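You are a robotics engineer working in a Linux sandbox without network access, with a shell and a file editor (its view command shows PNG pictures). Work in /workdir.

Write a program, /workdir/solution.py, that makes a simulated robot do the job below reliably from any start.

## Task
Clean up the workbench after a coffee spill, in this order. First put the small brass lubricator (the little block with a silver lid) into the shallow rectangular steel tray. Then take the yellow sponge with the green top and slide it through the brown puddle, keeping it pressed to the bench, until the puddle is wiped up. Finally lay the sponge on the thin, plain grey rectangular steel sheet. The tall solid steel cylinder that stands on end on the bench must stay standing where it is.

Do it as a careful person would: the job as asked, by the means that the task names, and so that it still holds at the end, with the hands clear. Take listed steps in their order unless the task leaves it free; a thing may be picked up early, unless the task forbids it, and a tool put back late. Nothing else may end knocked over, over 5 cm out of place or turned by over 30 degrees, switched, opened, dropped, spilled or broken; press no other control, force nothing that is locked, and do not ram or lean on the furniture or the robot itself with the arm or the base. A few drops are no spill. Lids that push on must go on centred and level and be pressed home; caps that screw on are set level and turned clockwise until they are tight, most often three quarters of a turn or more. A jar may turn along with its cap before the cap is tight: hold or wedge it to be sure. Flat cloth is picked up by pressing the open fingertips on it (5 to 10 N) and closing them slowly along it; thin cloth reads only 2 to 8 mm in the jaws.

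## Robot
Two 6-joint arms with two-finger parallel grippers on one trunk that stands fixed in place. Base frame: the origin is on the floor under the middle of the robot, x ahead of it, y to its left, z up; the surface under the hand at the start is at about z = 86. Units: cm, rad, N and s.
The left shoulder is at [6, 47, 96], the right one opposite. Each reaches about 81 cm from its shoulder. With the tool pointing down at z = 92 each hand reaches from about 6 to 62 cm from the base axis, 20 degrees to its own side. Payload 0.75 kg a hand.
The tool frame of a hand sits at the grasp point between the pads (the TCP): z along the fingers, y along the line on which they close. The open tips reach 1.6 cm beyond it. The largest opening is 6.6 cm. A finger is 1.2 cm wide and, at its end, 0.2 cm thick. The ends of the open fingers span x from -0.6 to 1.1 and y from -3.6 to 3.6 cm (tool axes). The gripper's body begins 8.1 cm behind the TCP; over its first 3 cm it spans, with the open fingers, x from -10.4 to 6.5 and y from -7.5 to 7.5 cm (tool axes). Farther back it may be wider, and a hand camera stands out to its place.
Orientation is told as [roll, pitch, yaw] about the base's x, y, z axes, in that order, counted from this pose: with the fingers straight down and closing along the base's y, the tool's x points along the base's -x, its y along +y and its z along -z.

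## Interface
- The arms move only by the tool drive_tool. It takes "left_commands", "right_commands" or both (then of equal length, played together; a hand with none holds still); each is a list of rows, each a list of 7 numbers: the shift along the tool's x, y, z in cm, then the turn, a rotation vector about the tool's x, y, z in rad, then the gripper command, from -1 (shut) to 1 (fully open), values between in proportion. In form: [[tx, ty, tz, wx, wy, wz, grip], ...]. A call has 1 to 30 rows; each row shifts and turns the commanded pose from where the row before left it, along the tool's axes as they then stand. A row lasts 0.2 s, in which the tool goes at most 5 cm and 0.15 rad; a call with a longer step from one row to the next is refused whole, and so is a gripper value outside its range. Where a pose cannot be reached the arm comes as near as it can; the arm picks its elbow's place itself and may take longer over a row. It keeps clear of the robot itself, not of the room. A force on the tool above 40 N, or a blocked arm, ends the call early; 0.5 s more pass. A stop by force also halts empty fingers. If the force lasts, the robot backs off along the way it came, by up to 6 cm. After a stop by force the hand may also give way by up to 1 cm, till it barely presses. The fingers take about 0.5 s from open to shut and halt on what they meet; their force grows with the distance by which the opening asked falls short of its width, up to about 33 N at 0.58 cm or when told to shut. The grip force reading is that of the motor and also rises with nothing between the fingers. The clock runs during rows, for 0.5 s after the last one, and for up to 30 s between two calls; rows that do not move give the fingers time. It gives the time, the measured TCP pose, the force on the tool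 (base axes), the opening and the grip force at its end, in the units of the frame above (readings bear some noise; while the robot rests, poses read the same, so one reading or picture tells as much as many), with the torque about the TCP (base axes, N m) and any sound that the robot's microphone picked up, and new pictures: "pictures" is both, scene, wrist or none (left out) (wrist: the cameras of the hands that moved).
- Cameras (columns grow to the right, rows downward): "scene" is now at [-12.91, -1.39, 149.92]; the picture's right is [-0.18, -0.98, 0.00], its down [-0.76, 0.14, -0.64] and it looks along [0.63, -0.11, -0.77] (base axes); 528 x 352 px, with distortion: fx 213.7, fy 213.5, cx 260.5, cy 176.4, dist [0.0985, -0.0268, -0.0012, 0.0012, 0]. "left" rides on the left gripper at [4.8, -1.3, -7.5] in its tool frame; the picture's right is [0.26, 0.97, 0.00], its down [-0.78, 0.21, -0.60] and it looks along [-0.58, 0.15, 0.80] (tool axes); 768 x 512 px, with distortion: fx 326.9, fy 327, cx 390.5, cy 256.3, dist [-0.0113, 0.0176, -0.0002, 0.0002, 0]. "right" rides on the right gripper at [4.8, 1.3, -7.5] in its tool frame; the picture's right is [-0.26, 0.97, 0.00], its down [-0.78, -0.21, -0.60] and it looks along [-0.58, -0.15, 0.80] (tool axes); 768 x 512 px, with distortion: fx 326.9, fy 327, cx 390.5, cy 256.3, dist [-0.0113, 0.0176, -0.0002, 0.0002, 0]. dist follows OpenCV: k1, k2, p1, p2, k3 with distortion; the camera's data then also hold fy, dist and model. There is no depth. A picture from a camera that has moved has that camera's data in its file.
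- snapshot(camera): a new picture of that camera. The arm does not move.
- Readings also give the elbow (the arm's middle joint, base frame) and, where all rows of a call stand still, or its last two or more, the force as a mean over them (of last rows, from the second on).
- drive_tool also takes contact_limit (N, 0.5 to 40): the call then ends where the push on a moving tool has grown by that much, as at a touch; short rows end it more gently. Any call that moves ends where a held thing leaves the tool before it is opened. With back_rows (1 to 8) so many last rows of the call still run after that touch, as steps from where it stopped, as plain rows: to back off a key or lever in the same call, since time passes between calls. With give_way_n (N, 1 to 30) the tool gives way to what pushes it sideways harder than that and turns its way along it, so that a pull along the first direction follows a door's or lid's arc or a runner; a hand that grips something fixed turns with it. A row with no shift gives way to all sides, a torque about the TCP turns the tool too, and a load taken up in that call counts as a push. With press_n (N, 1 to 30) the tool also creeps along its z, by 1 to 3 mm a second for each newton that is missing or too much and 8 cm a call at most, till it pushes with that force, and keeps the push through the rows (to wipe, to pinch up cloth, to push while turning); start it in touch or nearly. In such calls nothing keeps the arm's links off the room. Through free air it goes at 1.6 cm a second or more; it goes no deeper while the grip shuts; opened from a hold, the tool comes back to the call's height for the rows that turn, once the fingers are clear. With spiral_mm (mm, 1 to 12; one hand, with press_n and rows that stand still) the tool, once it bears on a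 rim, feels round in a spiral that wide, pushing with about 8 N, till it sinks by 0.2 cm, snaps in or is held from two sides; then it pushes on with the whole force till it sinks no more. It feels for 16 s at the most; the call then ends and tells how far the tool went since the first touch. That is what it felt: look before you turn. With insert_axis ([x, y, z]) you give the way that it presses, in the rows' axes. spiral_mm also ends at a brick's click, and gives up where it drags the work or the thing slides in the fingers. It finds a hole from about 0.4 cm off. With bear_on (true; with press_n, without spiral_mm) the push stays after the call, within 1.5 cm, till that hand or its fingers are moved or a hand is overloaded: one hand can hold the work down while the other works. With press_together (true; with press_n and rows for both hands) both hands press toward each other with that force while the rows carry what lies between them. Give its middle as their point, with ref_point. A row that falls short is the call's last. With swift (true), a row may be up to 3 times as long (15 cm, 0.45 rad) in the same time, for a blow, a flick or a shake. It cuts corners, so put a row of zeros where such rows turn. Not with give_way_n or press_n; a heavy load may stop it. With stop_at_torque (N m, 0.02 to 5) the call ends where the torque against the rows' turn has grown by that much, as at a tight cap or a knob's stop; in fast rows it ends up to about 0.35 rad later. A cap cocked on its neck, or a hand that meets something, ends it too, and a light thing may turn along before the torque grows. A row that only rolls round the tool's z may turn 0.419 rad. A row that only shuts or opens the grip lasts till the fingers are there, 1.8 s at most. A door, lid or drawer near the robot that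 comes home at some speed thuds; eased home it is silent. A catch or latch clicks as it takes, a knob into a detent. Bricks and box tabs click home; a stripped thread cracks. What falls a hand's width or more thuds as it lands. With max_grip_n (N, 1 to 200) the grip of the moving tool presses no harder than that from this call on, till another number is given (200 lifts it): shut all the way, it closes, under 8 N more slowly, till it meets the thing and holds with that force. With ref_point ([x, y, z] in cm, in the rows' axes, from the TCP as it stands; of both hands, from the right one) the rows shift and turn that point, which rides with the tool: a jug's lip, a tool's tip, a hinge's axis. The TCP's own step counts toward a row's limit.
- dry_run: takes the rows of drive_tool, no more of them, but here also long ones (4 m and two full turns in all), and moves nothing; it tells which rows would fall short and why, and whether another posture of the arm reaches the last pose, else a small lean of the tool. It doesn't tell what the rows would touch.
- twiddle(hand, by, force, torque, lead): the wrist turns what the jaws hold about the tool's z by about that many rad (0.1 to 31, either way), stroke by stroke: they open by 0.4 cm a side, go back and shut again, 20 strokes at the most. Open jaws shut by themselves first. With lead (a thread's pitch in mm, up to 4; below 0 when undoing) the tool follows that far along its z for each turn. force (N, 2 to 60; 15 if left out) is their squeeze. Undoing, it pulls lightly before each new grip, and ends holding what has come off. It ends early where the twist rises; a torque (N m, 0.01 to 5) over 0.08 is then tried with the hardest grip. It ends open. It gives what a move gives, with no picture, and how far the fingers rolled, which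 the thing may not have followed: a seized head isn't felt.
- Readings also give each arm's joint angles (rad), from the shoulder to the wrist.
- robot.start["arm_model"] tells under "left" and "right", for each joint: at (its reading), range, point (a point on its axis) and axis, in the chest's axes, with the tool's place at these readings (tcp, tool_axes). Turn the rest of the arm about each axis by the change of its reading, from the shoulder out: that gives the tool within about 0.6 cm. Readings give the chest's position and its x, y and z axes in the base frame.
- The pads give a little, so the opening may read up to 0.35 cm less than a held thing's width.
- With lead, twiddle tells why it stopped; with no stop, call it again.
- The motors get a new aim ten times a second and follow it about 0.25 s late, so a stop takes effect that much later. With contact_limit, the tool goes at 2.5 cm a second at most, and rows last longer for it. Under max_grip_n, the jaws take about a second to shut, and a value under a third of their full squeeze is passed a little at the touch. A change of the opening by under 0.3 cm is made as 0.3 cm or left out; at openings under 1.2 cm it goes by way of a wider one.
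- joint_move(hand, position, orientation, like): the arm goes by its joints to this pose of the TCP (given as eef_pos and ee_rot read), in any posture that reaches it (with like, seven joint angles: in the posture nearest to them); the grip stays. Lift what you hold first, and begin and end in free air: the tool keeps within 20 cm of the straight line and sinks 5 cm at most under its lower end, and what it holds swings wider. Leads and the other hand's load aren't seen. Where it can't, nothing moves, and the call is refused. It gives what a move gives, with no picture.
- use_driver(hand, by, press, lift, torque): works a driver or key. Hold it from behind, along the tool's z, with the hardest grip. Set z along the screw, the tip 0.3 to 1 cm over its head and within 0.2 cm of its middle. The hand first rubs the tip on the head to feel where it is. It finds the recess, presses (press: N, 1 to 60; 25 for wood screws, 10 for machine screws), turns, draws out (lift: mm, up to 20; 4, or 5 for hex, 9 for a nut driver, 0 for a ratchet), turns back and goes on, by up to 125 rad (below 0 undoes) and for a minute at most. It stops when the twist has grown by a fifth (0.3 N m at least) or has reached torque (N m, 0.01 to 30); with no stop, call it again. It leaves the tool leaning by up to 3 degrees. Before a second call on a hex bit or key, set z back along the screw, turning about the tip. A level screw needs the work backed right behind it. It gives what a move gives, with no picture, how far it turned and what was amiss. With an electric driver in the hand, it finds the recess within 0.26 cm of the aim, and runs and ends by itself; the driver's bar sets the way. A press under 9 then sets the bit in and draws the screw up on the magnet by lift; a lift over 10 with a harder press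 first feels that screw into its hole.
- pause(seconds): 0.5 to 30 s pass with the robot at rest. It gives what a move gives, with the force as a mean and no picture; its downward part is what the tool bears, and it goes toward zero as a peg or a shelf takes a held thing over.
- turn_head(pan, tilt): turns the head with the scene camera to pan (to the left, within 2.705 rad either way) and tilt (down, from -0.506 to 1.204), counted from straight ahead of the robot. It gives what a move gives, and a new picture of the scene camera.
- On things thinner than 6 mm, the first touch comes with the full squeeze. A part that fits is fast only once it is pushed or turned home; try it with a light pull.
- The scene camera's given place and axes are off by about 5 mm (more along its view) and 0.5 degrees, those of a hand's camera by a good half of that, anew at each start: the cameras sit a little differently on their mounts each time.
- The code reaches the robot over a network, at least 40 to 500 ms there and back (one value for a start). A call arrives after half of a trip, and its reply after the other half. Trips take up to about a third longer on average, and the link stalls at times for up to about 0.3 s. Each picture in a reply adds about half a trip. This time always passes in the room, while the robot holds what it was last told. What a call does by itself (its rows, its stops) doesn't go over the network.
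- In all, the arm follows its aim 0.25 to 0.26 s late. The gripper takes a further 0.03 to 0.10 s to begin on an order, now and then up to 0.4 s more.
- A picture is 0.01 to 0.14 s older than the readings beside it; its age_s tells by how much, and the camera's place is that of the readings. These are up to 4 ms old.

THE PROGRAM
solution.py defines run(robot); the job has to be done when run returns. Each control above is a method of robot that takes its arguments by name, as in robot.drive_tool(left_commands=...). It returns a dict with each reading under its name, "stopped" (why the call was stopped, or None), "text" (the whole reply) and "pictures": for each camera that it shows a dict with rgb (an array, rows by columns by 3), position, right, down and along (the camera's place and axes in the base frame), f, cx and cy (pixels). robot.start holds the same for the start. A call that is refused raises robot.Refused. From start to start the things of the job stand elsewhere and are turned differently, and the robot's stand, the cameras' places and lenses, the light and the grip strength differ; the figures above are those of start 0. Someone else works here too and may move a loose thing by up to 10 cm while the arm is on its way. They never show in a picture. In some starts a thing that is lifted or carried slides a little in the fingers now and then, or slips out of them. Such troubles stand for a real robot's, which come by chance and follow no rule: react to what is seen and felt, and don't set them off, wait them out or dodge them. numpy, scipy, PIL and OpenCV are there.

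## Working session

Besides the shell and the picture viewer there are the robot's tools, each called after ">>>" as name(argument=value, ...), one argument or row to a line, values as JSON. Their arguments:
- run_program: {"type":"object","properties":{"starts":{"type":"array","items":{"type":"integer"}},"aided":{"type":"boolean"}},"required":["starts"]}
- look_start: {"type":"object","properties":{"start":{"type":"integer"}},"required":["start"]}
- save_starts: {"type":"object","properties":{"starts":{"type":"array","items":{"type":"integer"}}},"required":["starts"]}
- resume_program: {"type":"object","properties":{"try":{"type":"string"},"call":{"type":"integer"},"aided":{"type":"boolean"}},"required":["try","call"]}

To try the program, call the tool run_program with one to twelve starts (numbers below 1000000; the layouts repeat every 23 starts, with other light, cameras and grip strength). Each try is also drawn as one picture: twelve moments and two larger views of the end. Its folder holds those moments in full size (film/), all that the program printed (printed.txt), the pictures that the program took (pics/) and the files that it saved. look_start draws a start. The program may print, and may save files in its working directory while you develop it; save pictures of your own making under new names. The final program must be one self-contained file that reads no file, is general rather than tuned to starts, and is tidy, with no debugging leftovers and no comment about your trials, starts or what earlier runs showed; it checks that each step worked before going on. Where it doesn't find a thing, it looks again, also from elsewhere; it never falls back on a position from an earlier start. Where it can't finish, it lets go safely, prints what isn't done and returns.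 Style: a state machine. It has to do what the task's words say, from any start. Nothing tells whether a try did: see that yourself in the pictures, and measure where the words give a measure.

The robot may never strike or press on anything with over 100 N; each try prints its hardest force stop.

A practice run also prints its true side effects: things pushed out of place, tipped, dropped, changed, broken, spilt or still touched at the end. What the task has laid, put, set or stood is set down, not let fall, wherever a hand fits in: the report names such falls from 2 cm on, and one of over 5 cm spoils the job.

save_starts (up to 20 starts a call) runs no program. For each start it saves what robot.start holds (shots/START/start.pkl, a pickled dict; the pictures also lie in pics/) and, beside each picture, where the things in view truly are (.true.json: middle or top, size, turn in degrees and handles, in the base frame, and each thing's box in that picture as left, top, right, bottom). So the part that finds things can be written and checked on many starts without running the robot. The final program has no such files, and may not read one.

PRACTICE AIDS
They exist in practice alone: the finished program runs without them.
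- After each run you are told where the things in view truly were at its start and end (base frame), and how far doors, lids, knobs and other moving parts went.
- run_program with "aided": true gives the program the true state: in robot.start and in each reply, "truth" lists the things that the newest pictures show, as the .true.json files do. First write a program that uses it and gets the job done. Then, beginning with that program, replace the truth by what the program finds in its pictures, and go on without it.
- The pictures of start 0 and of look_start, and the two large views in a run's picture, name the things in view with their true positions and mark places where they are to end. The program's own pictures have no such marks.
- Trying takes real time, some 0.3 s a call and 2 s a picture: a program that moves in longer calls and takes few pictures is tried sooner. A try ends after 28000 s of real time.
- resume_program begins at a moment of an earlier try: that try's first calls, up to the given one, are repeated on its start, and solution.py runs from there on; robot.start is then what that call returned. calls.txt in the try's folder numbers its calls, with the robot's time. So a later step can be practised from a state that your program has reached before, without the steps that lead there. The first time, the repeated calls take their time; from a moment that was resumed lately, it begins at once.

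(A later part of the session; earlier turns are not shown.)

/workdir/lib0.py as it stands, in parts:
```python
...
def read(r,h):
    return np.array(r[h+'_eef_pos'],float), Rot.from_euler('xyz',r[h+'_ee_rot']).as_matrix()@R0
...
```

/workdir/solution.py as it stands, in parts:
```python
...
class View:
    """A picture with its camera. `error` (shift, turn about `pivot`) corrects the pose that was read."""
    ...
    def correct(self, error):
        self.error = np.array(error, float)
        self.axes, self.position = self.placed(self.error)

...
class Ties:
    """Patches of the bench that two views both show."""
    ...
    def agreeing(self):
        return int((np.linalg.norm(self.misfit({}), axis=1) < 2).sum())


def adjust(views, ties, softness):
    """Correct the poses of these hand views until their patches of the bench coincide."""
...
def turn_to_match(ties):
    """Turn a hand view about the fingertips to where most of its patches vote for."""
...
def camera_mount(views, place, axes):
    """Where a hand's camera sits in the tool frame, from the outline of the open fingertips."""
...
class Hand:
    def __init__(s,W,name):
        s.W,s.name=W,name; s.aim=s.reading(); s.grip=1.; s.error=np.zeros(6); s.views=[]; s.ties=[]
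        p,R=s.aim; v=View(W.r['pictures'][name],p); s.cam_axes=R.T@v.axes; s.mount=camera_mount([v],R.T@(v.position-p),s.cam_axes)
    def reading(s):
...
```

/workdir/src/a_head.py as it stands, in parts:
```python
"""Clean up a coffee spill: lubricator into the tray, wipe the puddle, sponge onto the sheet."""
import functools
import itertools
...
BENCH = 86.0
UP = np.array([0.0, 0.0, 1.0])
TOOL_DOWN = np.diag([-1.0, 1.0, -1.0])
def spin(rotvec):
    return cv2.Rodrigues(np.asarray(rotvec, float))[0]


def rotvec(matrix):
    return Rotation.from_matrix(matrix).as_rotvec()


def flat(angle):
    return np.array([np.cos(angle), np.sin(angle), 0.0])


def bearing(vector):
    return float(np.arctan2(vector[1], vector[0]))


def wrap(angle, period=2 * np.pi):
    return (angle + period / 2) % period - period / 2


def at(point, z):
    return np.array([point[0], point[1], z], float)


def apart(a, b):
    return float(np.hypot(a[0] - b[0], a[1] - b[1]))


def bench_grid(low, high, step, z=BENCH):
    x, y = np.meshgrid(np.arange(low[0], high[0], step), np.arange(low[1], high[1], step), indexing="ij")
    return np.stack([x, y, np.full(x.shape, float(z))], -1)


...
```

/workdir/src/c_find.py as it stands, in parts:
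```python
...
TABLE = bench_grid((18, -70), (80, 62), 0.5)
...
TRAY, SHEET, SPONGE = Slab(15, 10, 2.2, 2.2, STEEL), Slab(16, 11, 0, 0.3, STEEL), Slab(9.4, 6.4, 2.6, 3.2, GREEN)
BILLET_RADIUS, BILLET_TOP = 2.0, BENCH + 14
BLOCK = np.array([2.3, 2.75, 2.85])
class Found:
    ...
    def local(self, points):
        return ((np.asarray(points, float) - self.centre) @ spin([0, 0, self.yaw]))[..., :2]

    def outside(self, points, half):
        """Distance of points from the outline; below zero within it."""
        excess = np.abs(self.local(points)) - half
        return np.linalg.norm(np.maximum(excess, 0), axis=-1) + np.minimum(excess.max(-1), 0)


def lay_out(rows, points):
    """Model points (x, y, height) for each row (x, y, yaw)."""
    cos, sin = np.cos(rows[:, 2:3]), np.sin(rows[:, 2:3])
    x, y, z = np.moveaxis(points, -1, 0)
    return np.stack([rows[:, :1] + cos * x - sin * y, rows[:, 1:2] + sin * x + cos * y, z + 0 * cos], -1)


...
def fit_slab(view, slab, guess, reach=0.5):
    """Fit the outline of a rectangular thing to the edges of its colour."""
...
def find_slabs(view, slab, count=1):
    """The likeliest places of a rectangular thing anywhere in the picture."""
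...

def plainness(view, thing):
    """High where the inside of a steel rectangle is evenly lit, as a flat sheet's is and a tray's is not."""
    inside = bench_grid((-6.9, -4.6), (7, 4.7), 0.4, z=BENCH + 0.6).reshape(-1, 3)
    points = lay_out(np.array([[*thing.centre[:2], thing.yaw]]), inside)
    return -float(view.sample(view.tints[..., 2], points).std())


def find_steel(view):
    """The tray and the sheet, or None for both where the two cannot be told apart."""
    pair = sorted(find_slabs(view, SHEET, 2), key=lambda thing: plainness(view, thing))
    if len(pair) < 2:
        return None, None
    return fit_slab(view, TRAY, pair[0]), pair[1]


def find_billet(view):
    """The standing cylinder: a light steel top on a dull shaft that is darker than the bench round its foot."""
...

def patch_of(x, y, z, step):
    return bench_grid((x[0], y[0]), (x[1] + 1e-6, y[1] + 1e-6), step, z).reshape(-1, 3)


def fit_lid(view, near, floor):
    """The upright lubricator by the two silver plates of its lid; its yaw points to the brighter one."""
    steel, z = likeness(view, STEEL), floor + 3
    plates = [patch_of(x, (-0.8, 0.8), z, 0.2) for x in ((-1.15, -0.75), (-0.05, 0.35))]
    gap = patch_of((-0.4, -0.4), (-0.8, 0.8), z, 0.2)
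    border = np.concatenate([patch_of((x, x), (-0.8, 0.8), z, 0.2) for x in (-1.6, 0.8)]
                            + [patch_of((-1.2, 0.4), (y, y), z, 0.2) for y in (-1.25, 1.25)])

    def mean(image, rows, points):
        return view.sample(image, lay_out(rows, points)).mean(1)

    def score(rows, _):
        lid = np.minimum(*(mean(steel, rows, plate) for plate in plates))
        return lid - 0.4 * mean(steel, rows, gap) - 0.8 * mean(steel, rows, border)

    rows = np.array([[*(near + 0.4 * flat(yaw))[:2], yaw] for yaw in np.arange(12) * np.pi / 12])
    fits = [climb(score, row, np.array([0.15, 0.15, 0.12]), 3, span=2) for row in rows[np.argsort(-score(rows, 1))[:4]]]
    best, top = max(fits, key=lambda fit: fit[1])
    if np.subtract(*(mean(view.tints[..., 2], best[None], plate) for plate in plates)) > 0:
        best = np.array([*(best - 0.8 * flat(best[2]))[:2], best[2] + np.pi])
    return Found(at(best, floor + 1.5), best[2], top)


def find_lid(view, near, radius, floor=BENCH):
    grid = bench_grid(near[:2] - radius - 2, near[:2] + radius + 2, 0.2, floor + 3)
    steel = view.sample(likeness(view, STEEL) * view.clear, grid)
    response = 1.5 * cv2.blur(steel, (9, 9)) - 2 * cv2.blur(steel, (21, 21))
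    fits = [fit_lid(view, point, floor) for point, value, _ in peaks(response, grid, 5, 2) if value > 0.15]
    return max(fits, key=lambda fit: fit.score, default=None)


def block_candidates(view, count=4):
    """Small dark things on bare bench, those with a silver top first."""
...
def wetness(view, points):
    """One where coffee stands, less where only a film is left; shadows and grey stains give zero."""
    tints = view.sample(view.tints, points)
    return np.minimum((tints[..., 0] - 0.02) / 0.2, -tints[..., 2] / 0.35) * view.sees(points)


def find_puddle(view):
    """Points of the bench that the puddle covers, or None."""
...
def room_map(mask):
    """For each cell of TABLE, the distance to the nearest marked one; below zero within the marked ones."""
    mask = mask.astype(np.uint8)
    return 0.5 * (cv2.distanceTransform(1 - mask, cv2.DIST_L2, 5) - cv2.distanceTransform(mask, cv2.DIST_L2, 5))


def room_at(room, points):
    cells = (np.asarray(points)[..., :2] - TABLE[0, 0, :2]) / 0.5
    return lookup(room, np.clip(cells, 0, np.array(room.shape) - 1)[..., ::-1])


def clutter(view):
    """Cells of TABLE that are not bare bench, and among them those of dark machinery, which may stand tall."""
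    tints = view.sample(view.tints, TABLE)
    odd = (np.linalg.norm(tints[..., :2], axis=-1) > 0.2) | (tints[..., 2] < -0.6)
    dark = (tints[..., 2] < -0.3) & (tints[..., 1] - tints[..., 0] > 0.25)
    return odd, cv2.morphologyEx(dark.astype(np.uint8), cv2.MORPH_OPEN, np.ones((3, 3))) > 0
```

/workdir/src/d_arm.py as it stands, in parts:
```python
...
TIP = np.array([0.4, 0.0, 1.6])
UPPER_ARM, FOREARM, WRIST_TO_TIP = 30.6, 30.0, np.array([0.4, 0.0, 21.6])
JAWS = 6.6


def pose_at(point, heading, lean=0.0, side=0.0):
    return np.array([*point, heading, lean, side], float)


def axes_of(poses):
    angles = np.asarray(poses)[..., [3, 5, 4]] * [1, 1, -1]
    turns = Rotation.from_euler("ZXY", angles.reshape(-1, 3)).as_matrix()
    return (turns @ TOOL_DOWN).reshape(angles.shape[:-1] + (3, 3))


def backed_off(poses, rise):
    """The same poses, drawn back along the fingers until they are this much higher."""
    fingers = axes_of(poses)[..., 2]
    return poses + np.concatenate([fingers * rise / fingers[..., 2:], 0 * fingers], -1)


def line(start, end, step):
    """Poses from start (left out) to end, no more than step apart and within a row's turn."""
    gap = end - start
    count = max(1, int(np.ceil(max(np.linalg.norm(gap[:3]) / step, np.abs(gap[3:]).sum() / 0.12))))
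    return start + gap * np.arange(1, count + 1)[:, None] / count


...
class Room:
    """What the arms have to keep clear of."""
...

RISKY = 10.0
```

View /workdir/v/m1.png

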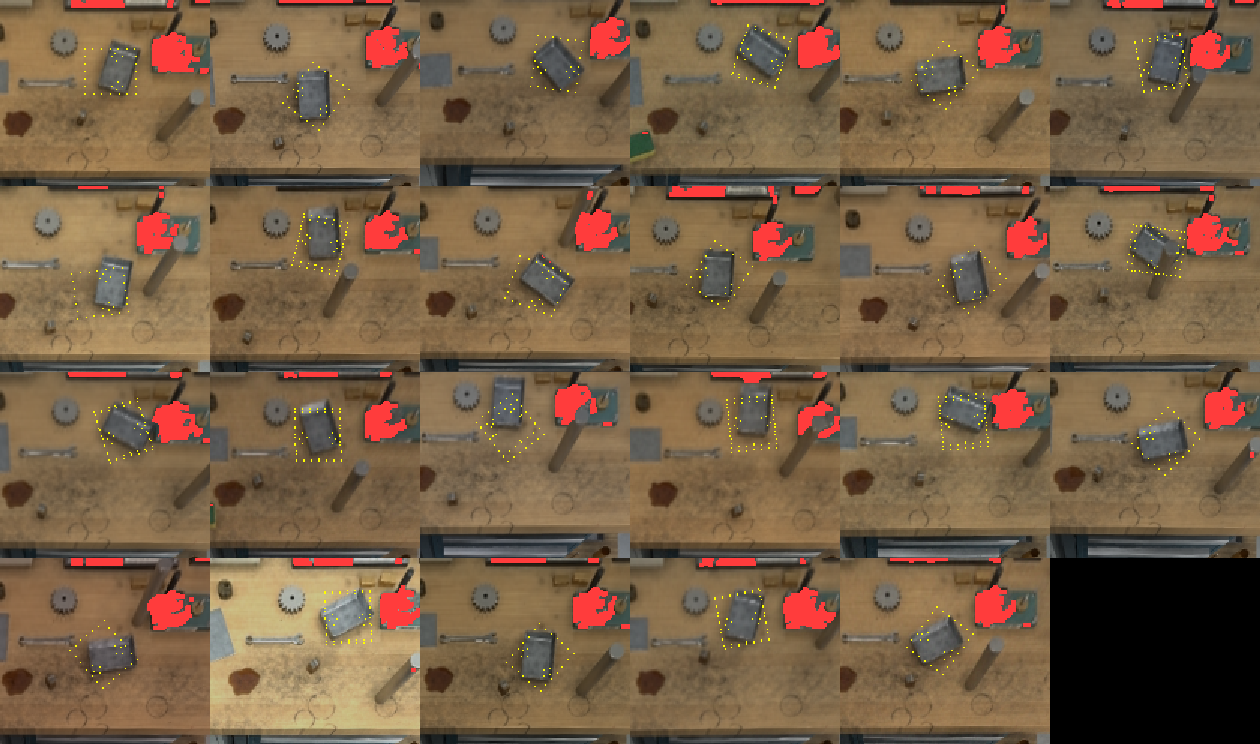

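```bash
cd /workdir && python - <<'E'
p='/workdir/src/d_arm.py'; s=open(p).read()
s=s.replace("\n\nRISKY = 10.0\n","").replace("JAWS = 6.6\n","JAWS = 6.6\nRISKY = 10.0\n")
s+='''

class Setback(Exception):
    """A move ended early, or a step did not come out as planned."""


class Hand:
    """One arm. Its readings are corrected by `error`, which every look at the bench renews."""

    def __init__(self, robot, name):
        self.robot, self.name, self.reply = robot, name, robot.start
        self.shoulder = np.array([6.0, 47.0 if name == "left" else -47.0, 96.0])
        self.error, self.opening = np.zeros(6), JAWS
        self.views, self.ties = [], []
        self.aim = tip, axes = self.reading()
        view = View(self.reply["pictures"][name], tip)
        self.mount = camera_mount([view], axes.T @ (view.position - tip) + TIP, axes.T @ view.axes) - TIP

    def reading(self):
        axes = Rotation.from_euler("xyz", self.reply[self.name + "_ee_rot"]).as_matrix() @ TOOL_DOWN
        return self.reply[self.name + "_eef_pos"] + axes @ TIP, axes

    @property
    def width(self):
        return self.reply[self.name + "_gripper_width"]

    def radial(self, point):
        return bearing(np.asarray(point)[:3] - self.shoulder)

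    def pose(self):
        tip, axes = self.reading()
        heading, side, lean = Rotation.from_matrix(spin(self.error[3:]) @ axes @ TOOL_DOWN).as_euler("ZXY")
        return pose_at(tip + self.error[:3], self.radial(tip) + wrap(heading - self.radial(tip)), -lean, side)

    def drive(self, aims, rest=0, **options):
        """Send the arm through these (tip, axes), given as its own readings would tell them."""
        grip, rows = 2 * self.opening / JAWS - 1, []
        for tip, axes in aims:
            now = self.aim[1]
            shift, turn = tip - axes @ TIP - (self.aim[0] - now @ TIP), rotvec(now.T @ axes)
            count = max(1, int(np.ceil(max(np.linalg.norm(shift) / 4.8, np.linalg.norm(turn) / 0.145))))
            for _ in range(count):
                rows.append([*(now.T @ shift / count).tolist(), *(turn / count).tolist(), grip])
                now = now @ spin(turn / count)
            self.aim = tip, axes
        rows += [[0.0] * 6 + [grip]] * rest
        for first in range(0, len(rows), 30):
            self.reply = self.robot.drive_tool(**{self.name + "_commands": rows[first:first + 30]}, pictures="none",
                                               **options)
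            if self.reply["stopped"]:
                self.aim = self.reading()
                raise Setback(f"the {self.name} arm stopped: {self.reply['stopped']}")

    def follow(self, poses):
        self.drive([(pose[:3] - self.error[:3], spin(-self.error[3:]) @ axes_of(pose)) for pose in poses])

    def nudge(self, shift, turn=(0, 0, 0)):
        self.drive([(self.aim[0] + shift, spin(turn) @ self.aim[1])])

    def grip(self, opening, force=200):
        self.opening = opening
        self.drive([], rest=7, max_grip_n=force)

    def travel(self, room, goal, cruise, step=3.0):
        """Go to a pose by the safest of some ways, each at least as high as cruise; low ones are preferred."""
        start, ways = self.pose(), []
        across = np.r_[np.cross(UP, flat(bearing(goal - start))), 0, 0, 0]
        for extra, detour in itertools.product((0, 3, 7, 13, 20), (0, 5, -5, 10, -10, 16, -16)):
            first, last = (backed_off(end, max(0, cruise + extra - end[2])) for end in (start, goal))
            stops = [start, first, (first + last) / 2 + detour * across, last, goal]
            legs = [line(a, b, step) for a, b in zip(stops, stops[1:]) if np.abs(a - b).max() > 0.05]
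            path = np.concatenate(legs + [goal[None]])
            ways.append((room.risk(self.shoulder, path).max() + 0.4 * extra + 0.05 * abs(detour), path))
        path = min(ways, key=lambda way: way[0])[1]
        if room.risk(self.shoulder, path).max() > 1.5 * max(RISKY, room.risk(self.shoulder, start)[0]):
            raise Setback(f"the {self.name} arm has no safe way there")
        self.follow(path)

    def settle(self, goal, tolerance=(0.3, 0.15, 0.3)):
        """Nudge the hand to within tolerance (along the heading, across it, in height) of a pose."""
        for _ in range(6):
            now = self.pose()
            miss, turn = goal[:3] - now[:3], rotvec(axes_of(goal) @ axes_of(now).T)
            if (np.abs(miss @ spin([0, 0, goal[3]])) < tolerance).all() and np.linalg.norm(turn) < 0.03:
                return
            self.nudge(np.clip(miss, -1, 1), np.clip(0.7 * turn, -0.05, 0.05))

    def lower(self, goal):
        """Come down along the fingers in short steps. False where something bears the hand before it is there."""
        stalled = 0.0
        while (now := self.pose())[2] > goal[2] + 0.1:
            drop = float(np.clip(now[2] - goal[2], 0.25, 0.8))
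            miss = backed_off(goal, max(0.0, now[2] - drop - goal[2]))[:3] - now[:3]
            self.nudge(at(np.clip(0.8 * miss, -0.6, 0.6), -drop))
            stalled = max(0.0, stalled + drop - 2 * (now[2] - self.pose()[2]))
            if stalled > 2.0:
                return False
        return True

    def rise(self, height):
        """Draw the hand back along its fingers."""
        now = self.pose()
        if now[2] < height:
            self.follow(line(now, backed_off(now, height - now[2]), 1.5))

    def look(self, scene):
        """Take a picture and find the hand's true pose by matching the bench in it with earlier pictures."""
        tip, axes = self.reading()
        view = View(self.robot.snapshot(camera=self.name)["pictures"][self.name], tip, tip + axes @ self.mount)
        view.correct(self.error)
        for afresh in (False, True) if self.views else (True,):
            if afresh:
                view.correct(np.r_[self.error[:3], 0, 0, 0])
                turn_to_match(Ties(scene, view, 0.35, 0.2 * view.height + 1, 10))
            for reach, softness in ((1.5, 3), (0.7, 1.5)):
                ties = [Ties(scene, view, 0.3, max(reach, 1.2))]
                ties += [Ties(old, view, max(old.height, view.height) / 180, reach) for old in self.views[-2:]]
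                adjust([view], ties, softness)
            if sum(tie.agreeing() for tie in ties) >= 12:
                self.views.append(view)
                self.ties += ties
                if len(self.views) <= 3:
                    adjust(self.views, self.ties, 1.5)
                self.error = view.error.copy()
                return view
        view.correct(self.error)
        return view
'''
open(p,'w').write(s)

p='/workdir/src/c_find.py'; s=open(p).read()
s=s.replace('''def plainness(''','''def track_slab(view, slab, last):
    """Find a rectangular thing again, where it was or a hand's breadth from there."""
    fits = [fit_slab(view, slab, last)] + find_slabs(view, slab, 2)
    best = max((fit for fit in fits if apart(fit.centre, last.centre) < 14), key=lambda fit: fit.score)
    return best if best.score > 0.35 else None


def plainness(''')
open(p,'w').write(s)
E
cat > src/e_plan.py <<'E'

# ---------------------------------------------------------------- choosing poses

CARRY = 4.2
LEANS = (0.0, 0.15, 0.3, 0.42, 0.55)
BLOCK_GRIP, SPONGE_GRIP = 1.0, 1.4


def pose_grid(points, headings, leans, sides=(0.0,)):
    return np.array([pose_at(*choice) for choice in itertools.product(points, headings, leans, sides)])


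def effort(room, hand, poses, rise=CARRY):
    """How awkward it is to come down to each of these poses."""
    risk = np.maximum(room.risk(hand.shoulder, poses), room.risk(hand.shoulder, backed_off(poses, rise)))
    return risk + 0.2 * (poses[:, 3] - hand.radial(poses[:, :3].mean(0))) ** 2 + poses[:, 4] ** 2 + 25 * poses[:, 5] ** 2


def easiest(poses, costs):
    if costs.min() > 1.5 * RISKY:
        raise Setback("the place is out of safe reach")
    return poses[costs.argmin()]


def matched(takes, take_costs, puts, put_costs):
    """The easiest way to take a thing, given that it has to be put down with the same lean."""
    return easiest(takes, take_costs + [put_costs[puts[:, 4] == lean].min() for lean in takes[:, 4]])


def viewpoint(room, hand, point, height):
    """A pose from which the hand's camera has this point well in front of the fingers."""
    poses = pose_grid([at(point, BENCH + height + extra) for extra in (0, 3)],
                      hand.radial(point) + np.array([0, -0.5, 0.5]), (0.0, 0.2, 0.4, 0.6))
    poses[:, :3] -= [flat(pose[3]) * (pose[2] - BENCH) * (0.2 + 0.8 * pose[4]) for pose in poses]
    return easiest(poses, effort(room, hand, poses, 0) + 0.2 * (poses[:, 2] - BENCH - height))


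def block_takes(room, hand, block, things):
    """Grips on the lubricator, across its flat sides rather than over its nipple, and with room for the fingers."""
    radial = hand.radial(block.centre)
    headings = radial + wrap(block.yaw + np.arange(4) * np.pi / 2 - radial)
    poses = pose_grid([block.centre], headings, LEANS, (0, -0.12, 0.12, -0.25, 0.25))
    poses = backed_off(poses, BLOCK_GRIP - 1.7) + [0, 0, 0.2, 0, 0, 0]
    fingers = poses[:, None, :3] + axes_of(poses)[:, None, :, 1] * np.array([[-2.6], [2.6]])
    cramped = np.clip(0.5 - room_at(things, fingers).min(1), 0, 1.5)
    return poses, effort(room, hand, poses) + 4 * np.sin(poses[:, 3] - block.yaw) ** 2 + 2 * cramped


def block_puts(room, hand, tray, leans):
    spots = lay_out(tray, patch_of((-3.5, 3.5), (-1, 1), TRAY_FLOOR + BLOCK_GRIP, 1))
    poses = pose_grid(spots, hand.radial(tray.centre) + np.arange(-1.6, 1.7, 0.2), leans, (0, -0.15, 0.15))
    return poses, effort(room, hand, poses) + 0.05 * (tray.local(poses[:, :3]) ** 2 @ [1, 4])


def sponge_takes(room, hand, sponge):
    radial = hand.radial(sponge.centre)
    headings = radial + wrap(sponge.yaw + np.array([0, np.pi]) - radial)
    poses = pose_grid([at(sponge.centre, BENCH + SPONGE_GRIP)], headings, LEANS[2:])
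    return poses, effort(room, hand, poses)


def sponge_outline(grow=0.0):
    grid = np.array([(x, y, 0) for x in np.linspace(-1, 1, 9) for y in np.linspace(-1, 1, 7) if max(abs(x), abs(y)) == 1])
    return grid * [*(SPONGE.half + grow), 0]


def sponge_puts(room, hand, sheet, leans):
    spots = lay_out(sheet, patch_of((-3, 3), (-1.5, 1.5), SHEET.high + SPONGE_GRIP, 0.75))
    poses = pose_grid(spots, hand.radial(sheet.centre) + np.arange(-1.6, 1.65, 0.1), leans)
    overhang = sheet.outside(lay_out(poses[:, [0, 1, 3]], sponge_outline()), SHEET.half).max(1)
    return poses, (effort(room, hand, poses) + 0.7 * np.maximum(overhang + 2.2, 0) ** 2
                   + 0.05 * (sheet.local(poses[:, :3]) ** 2).sum(1))


def plan_wipe(room, hand, wet, things, lean, margin):
    """Sideways strokes that start beside the wet points, cover them all and keep the margin from other things."""
    middle, plans = at((wet.min(0) + wet.max(0)) / 2, BENCH + SPONGE_GRIP), []
    cells = patch_of((-13, 13), (-13, 13), 0, 0.5)
    for heading, way in itertools.product(hand.radial(middle) + np.arange(-1.5, 1.55, 0.15), (1, -1)):
        frame = spin([0, 0, heading])
        spots = ((wet - middle) @ frame)[:, :2]
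        footprint = np.concatenate([sponge_outline(), sponge_outline(-1.6)]) @ frame.T
        free = cells[room_at(things, (middle + cells @ frame.T)[:, None] + footprint).min(1) > margin]
        if not len(free):
            continue
        (near, right), (far, left) = spots.min(0), spots.max(0)
        spread = max(1.0, (far - near) / 2 - 2.2)
        stroke = np.arange(right - 4, left + 4.5, 1.0)
        wished = np.array([((near + far) / 2 + lane * spread, across, 0) for lane, order in ((0, way), (1, -way), (-1, way))
                           for across in stroke[::order]])
        stops = free[np.linalg.norm(wished[:, None] - free, axis=-1).argmin(1)]
        depth = (SPONGE.half - np.abs(spots[:, None] - np.unique(stops, axis=0)[:, :2])).min(-1)
        missed = np.maximum(1 - np.clip(depth, 0, 1.5).sum(1) / 6, 0)
        stops = pose_grid(middle + stops @ frame.T, [heading], [lean])
        path = np.concatenate([stops[:1]] + [line(a, b, 1.2) for a, b in zip(stops, stops[1:]) if (a != b).any()])
        scrape = max(0.0, margin - room_at(things, path[:, None, :3] + footprint).min())
        plans.append((30 * missed.mean() + 3 * missed.max() + 2 * (depth_at_start(spots, path[0], middle, frame)) + 3 * scrape
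                      + effort(room, hand, path, 0).max(), path))
    if not plans:
        raise Setback("there is no room to wipe")
    return min(plans, key=lambda plan: plan[0])[1]


def depth_at_start(spots, pose, middle, frame):
    return (np.abs(spots - ((pose[:3] - middle) @ frame)[:2]) < SPONGE.half).all(1).mean()
E
python - <<'E'
p='/workdir/src/c_find.py'; s=open(p).read()
s=s.replace('''def lay_out(rows, points):
    """Model points (x, y, height) for each row (x, y, yaw)."""
''','''def lay_out(rows, points):
    """Model points (x, y, height) for each row (x, y, yaw), or for one found thing."""
    if isinstance(rows, Found):
        return lay_out(np.array([[*rows.centre[:2], rows.yaw]]), points)[0]
''')
s=s.replace('''    inside = bench_grid((-6.9, -4.6), (7, 4.7), 0.4, z=BENCH + 0.6).reshape(-1, 3)
    points = lay_out(np.array([[*thing.centre[:2], thing.yaw]]), inside)
''','''    points = lay_out(thing, patch_of((-6.9, 6.9), (-4.6, 4.6), BENCH + 0.6, 0.4))
''')
i=s.index('def patch_of'); j=s.index('def fit_lid'); blk=s[i:j]; s=s[:i]+s[j:]
s=s.replace('def lay_out(',blk+'def lay_out(',1)
s=s.replace("BILLET_RADIUS, BILLET_TOP","TRAY_FLOOR = BENCH + 0.2\nBILLET_RADIUS, BILLET_TOP",1)
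open(p,'w').write(s)
E
cat > src/f_job.py <<'E'

# ---------------------------------------------------------------- the job

class Job:
    """The state machine. Each state is a method that does one step, checks it and names the next state."""

    MOST_VISITS = 9
    HEAD_POSES = ((0.0, 0.85), (0.25, 0.75), (-0.25, 0.75), (0.0, 1.0))

    def __init__(self, robot):
        self.robot = robot
        self.hands = [Hand(robot, "left"), Hand(robot, "right")]
        self.hand = self.scene = self.room = self.things = None
        self.tray = self.sheet = self.billet = self.sponge = self.block = self.puddle = self.wet = None
        self.held_at = None
        self.rounds = 0
        self.undone = ["the lubricator is not in the tray", "the puddle is not wiped up", "the sponge is not on the sheet"]
        self.block_in_tray = self.wiped = self.sponge_on_sheet = False

    def run(self):
        state, visits = self.survey, collections.Counter()
        while state:
            visits[state] += 1
            if visits[state] > self.MOST_VISITS and state not in (self.survey, self.let_go) or visits[state] > 25:
                break
            try:
                state = state()
            except (Setback, self.robot.Refused) as reason:
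                print(f"{state.__name__}: {reason}")
                state = self.let_go
        self.finish()

    # ------------------------------------------------------------ helpers

    def nearest_hand(self, *points):
        return min(self.hands, key=lambda hand: max(apart(hand.shoulder, point) for point in points))

    def park(self, hand):
        rest = pose_at([32, hand.shoulder[1], BENCH + 25.5], 0)
        if np.linalg.norm(hand.pose()[:3] - rest[:3]) < 3:
            return
        if self.room:
            hand.travel(self.room, rest, BILLET_TOP + 4, 4)
        else:
            raised = np.r_[at(hand.pose(), rest[2]), hand.pose()[3:]]
            hand.follow([*line(hand.pose(), raised, 3), *line(raised, rest, 4)])

    def head_view(self, pan, tilt):
        return View(self.robot.turn_head(pan=pan, tilt=tilt)["pictures"]["scene"])

    def look_at(self, point, height):
        self.hand.travel(self.room, viewpoint(self.room, self.hand, point, height), BENCH + 8)
        return self.hand.look(self.scene)

    def clear_of(self, mask, *gone):
        """The room between the things in this mask, leaving out those within each (point, radius)."""
        for point, radius in gone:
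            mask = mask & (np.linalg.norm(TABLE[..., :2] - point[:2], axis=-1) > radius)
        return room_map(mask)

    def carry(self, goal, least_width):
        """Carry the held thing low over the bench to above this pose."""
        hover = backed_off(goal, CARRY)
        self.hand.travel(self.room, hover, hover[2], 2.0)
        self.hand.settle(hover)
        if self.hand.width < least_width:
            raise Setback("the hand is empty")

    # ------------------------------------------------------------ states

    def survey(self):
        """With both arms out of the way, find everything in the head camera's picture."""
        for hand in self.hands:
            self.park(hand)
            hand.views, hand.ties = [], []
        for pan, tilt in self.HEAD_POSES:
            view = self.scene = self.head_view(pan, tilt)
            if self.tray and self.sheet:
                self.tray = track_slab(view, TRAY, self.tray) or self.tray
                self.sheet = track_slab(view, SHEET, self.sheet) or self.sheet
            else:
                self.tray, self.sheet = find_steel(view)
            self.billet = find_billet(view) or self.billet
            self.sponge = next(iter(find_slabs(view, SPONGE)), None)
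            if self.puddle is None:
                self.puddle = self.wet = find_puddle(view)
            if self.tray and self.billet and self.sponge and self.puddle is not None:
                break
        else:
            raise Setback("not everything is in sight")
        self.things, machinery = clutter(view)
        self.room = Room(self.billet.centre, machinery & (self.tray.outside(TABLE, TRAY.half) > 2.5) & (TABLE[..., 0] > 35))
        if not self.block_in_tray:
            return self.find_block
        self.wet = remains(view, self.puddle)
        self.wiped = self.wet is None
        self.sponge_on_sheet = self.sheet.outside(self.sponge.centre, SHEET.half) < -2.5
        return None if self.wiped and self.sponge_on_sheet else self.take_sponge

    def find_block(self):
        """Look closely at each likely place of the lubricator, and then over the whole bench."""
        places = [thing.centre for thing in block_candidates(self.scene, 3)] + [self.tray.centre]
        places += [np.array([x, y, BENCH]) for y in (-15, 5, -35) for x in (33, 50)]
        self.hand = self.nearest_hand(self.tray.centre)
        for place in places:
            try:
                view = self.look_at(place, 17)
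            except Setback as reason:
                print(reason)
                continue
            self.block = locate_block(view, place, 14, self.tray)
            if self.block:
                self.block_in_tray = self.tray.outside(self.block.centre, TRAY.half) < -1
                return self.survey if self.block_in_tray else self.take_block
        raise Setback("the lubricator is nowhere to be seen")

    def take_block(self):
        hand, room = self.hand, self.room
        puts = block_puts(room, hand, self.tray, LEANS)
        for rise in (8, 3.2):
            things = self.clear_of(self.things, (self.block.centre + [1, 0, 0], 3.2))
            goal = matched(*block_takes(room, hand, self.block, things), *puts)
            hand.opening = 4.8 + 1.2 * abs(np.sin(goal[3] - self.block.yaw))
            hand.travel(room, backed_off(goal, rise), BENCH + 4.2)
            hand.settle(backed_off(goal, rise))
            last, self.block = self.block, locate_block(hand.look(self.scene), self.block.centre, 12, self.tray)
            if not self.block:
                raise Setback("the lubricator is gone")
            if apart(last.centre, self.block.centre) > 1.5:
                return self.take_block
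        goal += pose_at(self.block.centre - last.centre, wrap(self.block.yaw - last.yaw, np.pi / 2))
        hand.settle(backed_off(goal, 3.2))
        if not hand.lower(goal):
            raise Setback("the fingers met something")
        hand.grip(0)
        if not 1.7 < hand.width < 4.2:
            raise Setback("the fingers missed the lubricator")
        self.held_at = np.r_[hand.pose()[2] - BENCH, goal[4]]
        return self.put_block

    def put_block(self):
        hand = self.hand
        height, lean = self.held_at
        for _ in range(3):
            goal = easiest(*block_puts(self.room, hand, self.tray, [lean]))
            goal[2] = TRAY_FLOOR + height
            self.carry(goal, 1.7)
            last, self.tray = self.tray, track_slab(hand.look(self.scene), TRAY, self.tray) or self.tray
            if apart(last.centre, self.tray.centre) < 0.8:
                break
        hand.lower(goal + [0, 0, 0.3, 0, 0, 0])
        hand.nudge(-0.7 * UP)
        self.held_at = None
        hand.grip(hand.width + 1.6)
        hand.rise(BENCH + 7)
        self.block = locate_block(self.look_at(goal, 11), goal, 9, self.tray)
        self.block_in_tray = bool(self.block) and self.tray.outside(self.block.centre, TRAY.half) < -1
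        hand.opening = JAWS
        return self.survey

    def take_sponge(self):
        hand = self.hand = self.nearest_hand(self.sponge.centre, self.puddle.mean(0), self.sheet.centre)
        self.sponge_on_sheet = False
        hand.opening = JAWS
        self.sponge = track_slab(self.look_at(self.sponge.centre, 17), SPONGE, self.sponge)
        puts = sponge_puts(self.room, hand, self.sheet, LEANS[2:])
        for rise in (9, 2.9):
            if not self.sponge:
                raise Setback("the sponge is gone")
            goal = matched(*sponge_takes(self.room, hand, self.sponge), *puts)
            hand.travel(self.room, backed_off(goal, rise), BENCH + 4.3)
            hand.settle(backed_off(goal, rise))
            last, self.sponge = self.sponge, track_slab(hand.look(self.scene), SPONGE, self.sponge)
            if self.sponge and apart(last.centre, self.sponge.centre) > 1.5:
                return self.take_sponge
        if not self.sponge:
            raise Setback("the sponge is gone")
        goal += pose_at(self.sponge.centre - last.centre, wrap(self.sponge.yaw - last.yaw, np.pi))
        hand.settle(backed_off(goal, 2.9), (0.3, 0.05, 0.5))
        if not hand.lower(goal):
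            raise Setback("the fingers met something")
        hand.grip(0, 9)
        self.held_at = np.r_[hand.pose()[2] - BENCH, goal[4]]
        hand.rise(goal[2] + CARRY)
        if not 2 < hand.width < 6:
            raise Setback("the fingers missed the sponge")
        return self.lay_sponge if self.wiped else self.wipe

    def wipe(self):
        hand = self.hand
        height, lean = self.held_at
        own = find_slabs(self.scene, SPONGE)[0]
        things = self.things & (own.outside(self.scene.drop(TABLE, BENCH + 1.6), SPONGE.half) > 1e9) | self.things & (
            np.minimum(*(own.outside(self.scene.drop(TABLE, z), SPONGE.half) for z in (BENCH, SPONGE.high))) > 1.2)
        things &= cv2.dilate((wetness(self.scene, TABLE) > 0.3).astype(np.uint8), np.ones((5, 5))) == 0
        path = plan_wipe(self.room, hand, self.wet, room_map(things), lean, 0.8 - 0.5 * self.rounds)
        path[:, 2] = BENCH + height
        self.carry(path[0], 2)
        hand.look(self.scene)
        path[:, 2] -= min(0.5 + 0.2 * self.rounds, height - 0.4)
        self.rounds += 1
        hand.lower(path[0])
        offset = hand.aim[0][2] - hand.reading()[0][2]
        for first in range(1, len(path), 3):
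            hand.follow(path[first:first + 3] + [0, 0, offset, 0, 0, 0])
            offset = np.clip(offset + 0.7 * (path[0, 2] - hand.pose()[2]), -2, 0.5)
        hand.rise(BENCH + height + CARRY)
        return self.check_wipe

    def check_wipe(self):
        goal = easiest(*sponge_puts(self.room, self.hand, self.sheet, [self.held_at[1]]))
        self.carry(goal, 2)
        self.wet = remains(self.head_view(*self.HEAD_POSES[0]), self.puddle)
        self.wiped = self.wet is None
        return self.lay_sponge if self.wiped or self.rounds >= 5 else self.wipe

    def lay_sponge(self):
        hand = self.hand
        height, lean = self.held_at
        goal = easiest(*sponge_puts(self.room, hand, self.sheet, [lean]))
        goal[2] = SHEET.high + height
        self.carry(goal, 2)
        hand.look(self.scene)
        hand.lower(goal - [0, 0, 0.1, 0, 0, 0])
        self.held_at = None
        hand.grip(JAWS)
        hand.rise(BENCH + 6)
        hand.look(self.scene)
        return self.survey

    def let_go(self):
        """After a setback: set down whatever is still held, open the fingers and draw back."""
        hand = self.hand
        if hand:
            if self.held_at is not None and hand.width > 1.5:
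                now = hand.pose()
                hand.lower(backed_off(now, BENCH + self.held_at[0] - now[2]))
            self.held_at = None
            hand.grip(JAWS)
            hand.rise(BENCH + 8)
        return self.survey

    def finish(self):
        for done, text in zip((self.block_in_tray, self.wiped, self.sponge_on_sheet), self.undone):
            if not done:
                print("Not done:", text)


def remains(view, puddle):
    """What is still wet where the puddle was, or None."""
    grid = bench_grid(puddle.min(0)[:2] - 3, puddle.max(0)[:2] + 3, 0.3)
    near = np.linalg.norm(grid[..., None, :2] - puddle[::3, :2], axis=-1).min(-1) < 1.5
    wet = (wetness(view, grid) > 0.3) & near
    return grid[wet] if wet.sum() * 0.09 > 0.4 else None


def locate_block(view, near, radius, tray):
    found = find_lid(view, near, radius)
    return found if found and found.score > 0.52 else None


def run(robot):
    Job(robot).run()
E
sed -i 's/^import functools/import collections\nimport functools/' src/a_head.py
cat > z_dev.py <<'E'

# ---- dev instrumentation
import pickle, time, traceback
np.set_printoptions(precision=2, suppress=True, linewidth=200)
LOG = []; TXT = open('dev.txt', 'w')
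def note(*a): print(*a, file=TXT, flush=True)
class Spy:
    def __init__(s, robot): s._r = robot; s.start = robot.start; s.Refused = robot.Refused; s.n = 0; s.t = 0
    def __getattr__(s, k):
        f = getattr(s._r, k)
        def g(**kw):
            r = f(**kw); s.n += 1; s.t = r.get('time', s.t); s.last = r
            if k == 'drive_tool':
                h = 'left' if 'left_commands' in kw else 'right'
                note(f"  #{s.n} t={s.t:.1f} {h[0]} n={len(kw[h+'_commands'])} p={np.array(r[h+'_eef_pos'])} F={r[h+'_wrist_force']} w={r[h+'_gripper_width']} gf={r[h+'_grasp_force']}", r['stopped'] or '', [l for l in r['text'].split('\n') if 'sound' in l or 'short' in l] or '')
            return r
        return g
def _wrap_state(name):
    f = getattr(Job, name)
    def g(self):
        note(f'== {name} #{self.robot.n} t={self.robot.t:.0f}'); STATE[0] = name; SEQ.append(name); return f(self)
    g.__name__ = name; setattr(Job, name, g)
STATE = ['']; SEQ = []
for _n in STATES if 'STATES' in globals() else ('survey', 'find_block', 'take_block', 'put_block', 'take_sponge', 'wipe', 'check_wipe', 'lay_sponge', 'let_go'): _wrap_state(_n)
def _keep(v, kind, truth, **k):
    LOG.append(dict(kind=kind, state=STATE[0], pic=dict(rgb=v.rgb.astype(np.uint8), f=v.matrix[0,0], fy=v.matrix[1,1], cx=v.matrix[0,2], cy=v.matrix[1,2], dist=v.dist, position=v.read_position, right=v.read_axes[:,0], down=v.read_axes[:,1], along=v.read_axes[:,2]), pivot=v.pivot if v.on_hand else None, error=v.error, truth=truth, **k))
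_look = Hand.look
def look(self, scene):
    n = len(self.ties); t0 = time.time(); v = _look(self, scene)
    note('  look', self.name, 'pose', self.pose(), 'err', v.error[:3], np.degrees(v.error[3:]), [(t.agreeing(), len(t.weights)) for t in self.ties[n:]], f'{time.time()-t0:.1f}s')
    _keep(v, self.name, self.robot.last.get('truth'), pose=self.pose()); return v
Hand.look = look
_head = Job.head_view
def head_view(self, *a):
    v = _head(self, *a); _keep(v, 'scene', self.robot.last.get('truth')); return v
Job.head_view = head_view
def _trace(name):
    f = globals()[name]
    def g(*a, **k):
        r = f(*a, **k)
        note('  ', name, (r.centre, round(np.degrees(r.yaw)), round(r.score, 2)) if isinstance(r, Found) else r if r is None or len(r) <= 6 and np.ndim(r) == 1 else len(r))
        if name == 'plan_wipe': LOG.append(dict(kind='wipe', path=r.copy(), wet=a[2], things=a[3]))
        return r
    globals()[name] = g
for _n in ('track_slab', 'locate_block', 'matched', 'remains', 'plan_wipe'): _trace(_n)
def run(robot):
    spy = Spy(robot)
    try: Job(spy).run()
    except Exception: traceback.print_exc(); note(traceback.format_exc())
    finally: pickle.dump(LOG, open('log.pkl', 'wb')); print(' '.join(SEQ), f't={spy.t:.0f}')
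E
cat > build.sh <<'E'
#!/bin/bash
cd /workdir; cat src/*.py $@ > solution.py; python -c "import ast;ast.parse(open('solution.py').read())" && wc -l solution.py
E
chmod +x build.sh; ./build.sh z_dev.py
```

```text
1115 solution.py
```

>>> run_program(
  starts=[0],
  aided=true,
)

```text
start 0: the program ran to its end; ended at 364 s after 203 calls; force stops 0; side effects: sponge was laid on the spill, not wiped over it; picture: runs/008_start0/film.png
truly, at the start (base frame, cm): brass lubricator middle [39.1, -15.4, 87.5], turned 62.0 degrees; steel parts tray middle [55.6, -27.6, 87.1], turned -18.0 degrees; sponge middle [38.0, 23.9, 87.6]; steel tender panel middle [54.1, 16.4, 86.1], turned -90.0 degrees; steel billet middle [34.6, -42.6, 93.0], turned -75.0 degrees; 15 mm spanner middle [52.0, -4.5, 86.4], turned -88.0 degrees; new change gear middle [65.0, -10.0, 86.6], turned -90.0 degrees; sanding block middle [55.5, 29.5, 87.5], turned -2.0 degrees; top tool chest drawer middle [41.6, -29.0, 66.5], slid to 0.0 (shut 0.0, open 37.5); mesh rig crank middle [61.0, -44.1, 90.0], turned to 0.0 degrees (shut 0.0, open 360.0)
truly, at the end (base frame, cm): brass lubricator middle [54.6, -27.3, 87.9], turned 112.0 degrees; steel parts tray middle [55.6, -27.6, 87.1], turned -18.0 degrees; sponge middle [38.0, 23.9, 87.6]; steel tender panel middle [54.1, 16.4, 86.1], turned -90.0 degrees; steel billet middle [34.6, -42.6, 93.0], turned -75.0 degrees; hammer middle [51.5, 66.0, 87.6], turned -88.0 degrees; mesh rig crank middle [61.0, -44.1, 90.0], turned to 0.0 degrees (shut 0.0, open 360.0); sanding block middle [55.5, 29.5, 87.5], turned -2.0 degrees; bronze bush middle [63.0, 47.0, 88.2], slid to 0.0 (shut 0.0, open 1.3); gear with a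 started bush middle [63.0, 47.0, 87.0], turned -90.0 degrees; bronze bush middle [63.0, 38.0, 88.2], slid to 0.0 (shut 0.0, open 1.3); gear with a started bush middle [63.0, 38.0, 87.0], turned -90.0 degrees; spoke's cross strip middle [63.0, 59.0, 86.4], turned to 0.0 degrees (shut 0.0, open 360.0); spoke with an unset rivet middle [63.0, 59.0, 86.5], turned -85.0 degrees
truly, parts that move: top tool chest drawer slides from 0 (shut) to 375 (open) mm: 0 at the start, 0 to 0 on the way, 0 at the end; mesh rig crank turns from 0 (shut) to 360 (open) degrees: 0 at the start, 0 to 0 on the way, 0 at the end; bronze bush slides from 0 (shut) to 13 (open) mm: 0 at the start, 0 to 0 on the way, 0 at the end; spoke's cross strip turns from 0 (shut) to 360 (open) degrees: 0 at the start, 0 to 0 on the way, 0 at the end; second tool chest drawer slides from 0 (shut) to 375 (open) mm: 0 at the start, 0 to 0 on the way, 0 at the end; pump ram slides from 0 (shut) to 32 (open) mm: 0 at the start, 0 to 0 on the way, 0 at the end; test pump lever turns from 0 (shut) to 40 (open) degrees: -0 at the start, -0 to -0 on the way, -0 at the end; let-off valve turns from 0 (shut) to 90 (open) degrees: 0 at the start, 0 to 0 on the way, 0 at the end
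the place is out of safe reach
find_block: the lubricator is nowhere to be seen
the place is out of safe reach
find_block: the lubricator is nowhere to be seen
the place is out of safe reach
find_block: the lubricator is nowhere to be seen
the place is out of safe reach
find_block: the lubricator is nowhere to be seen
the place is out of safe reach
find_block: the lubricator is nowhere to be seen
the place is out of safe reach
find_block: the lubricator is nowhere to be seen
the place is out of safe reach
find_block: the lubricator is nowhere to be seen
the place is out of safe reach
find_block: the lubricator is nowhere to be seen
Not done: the lubricator is not in the tray
Not done: the puddle is not wiped up
Not done: the sponge is not on the sheet
survey find_block take_block put_block survey find_block let_go survey find_block let_go survey find_block let_go survey find_block let_go survey find_block let_go survey find_block let_go survey find_block let_go survey find_block let_go survey t=364
```

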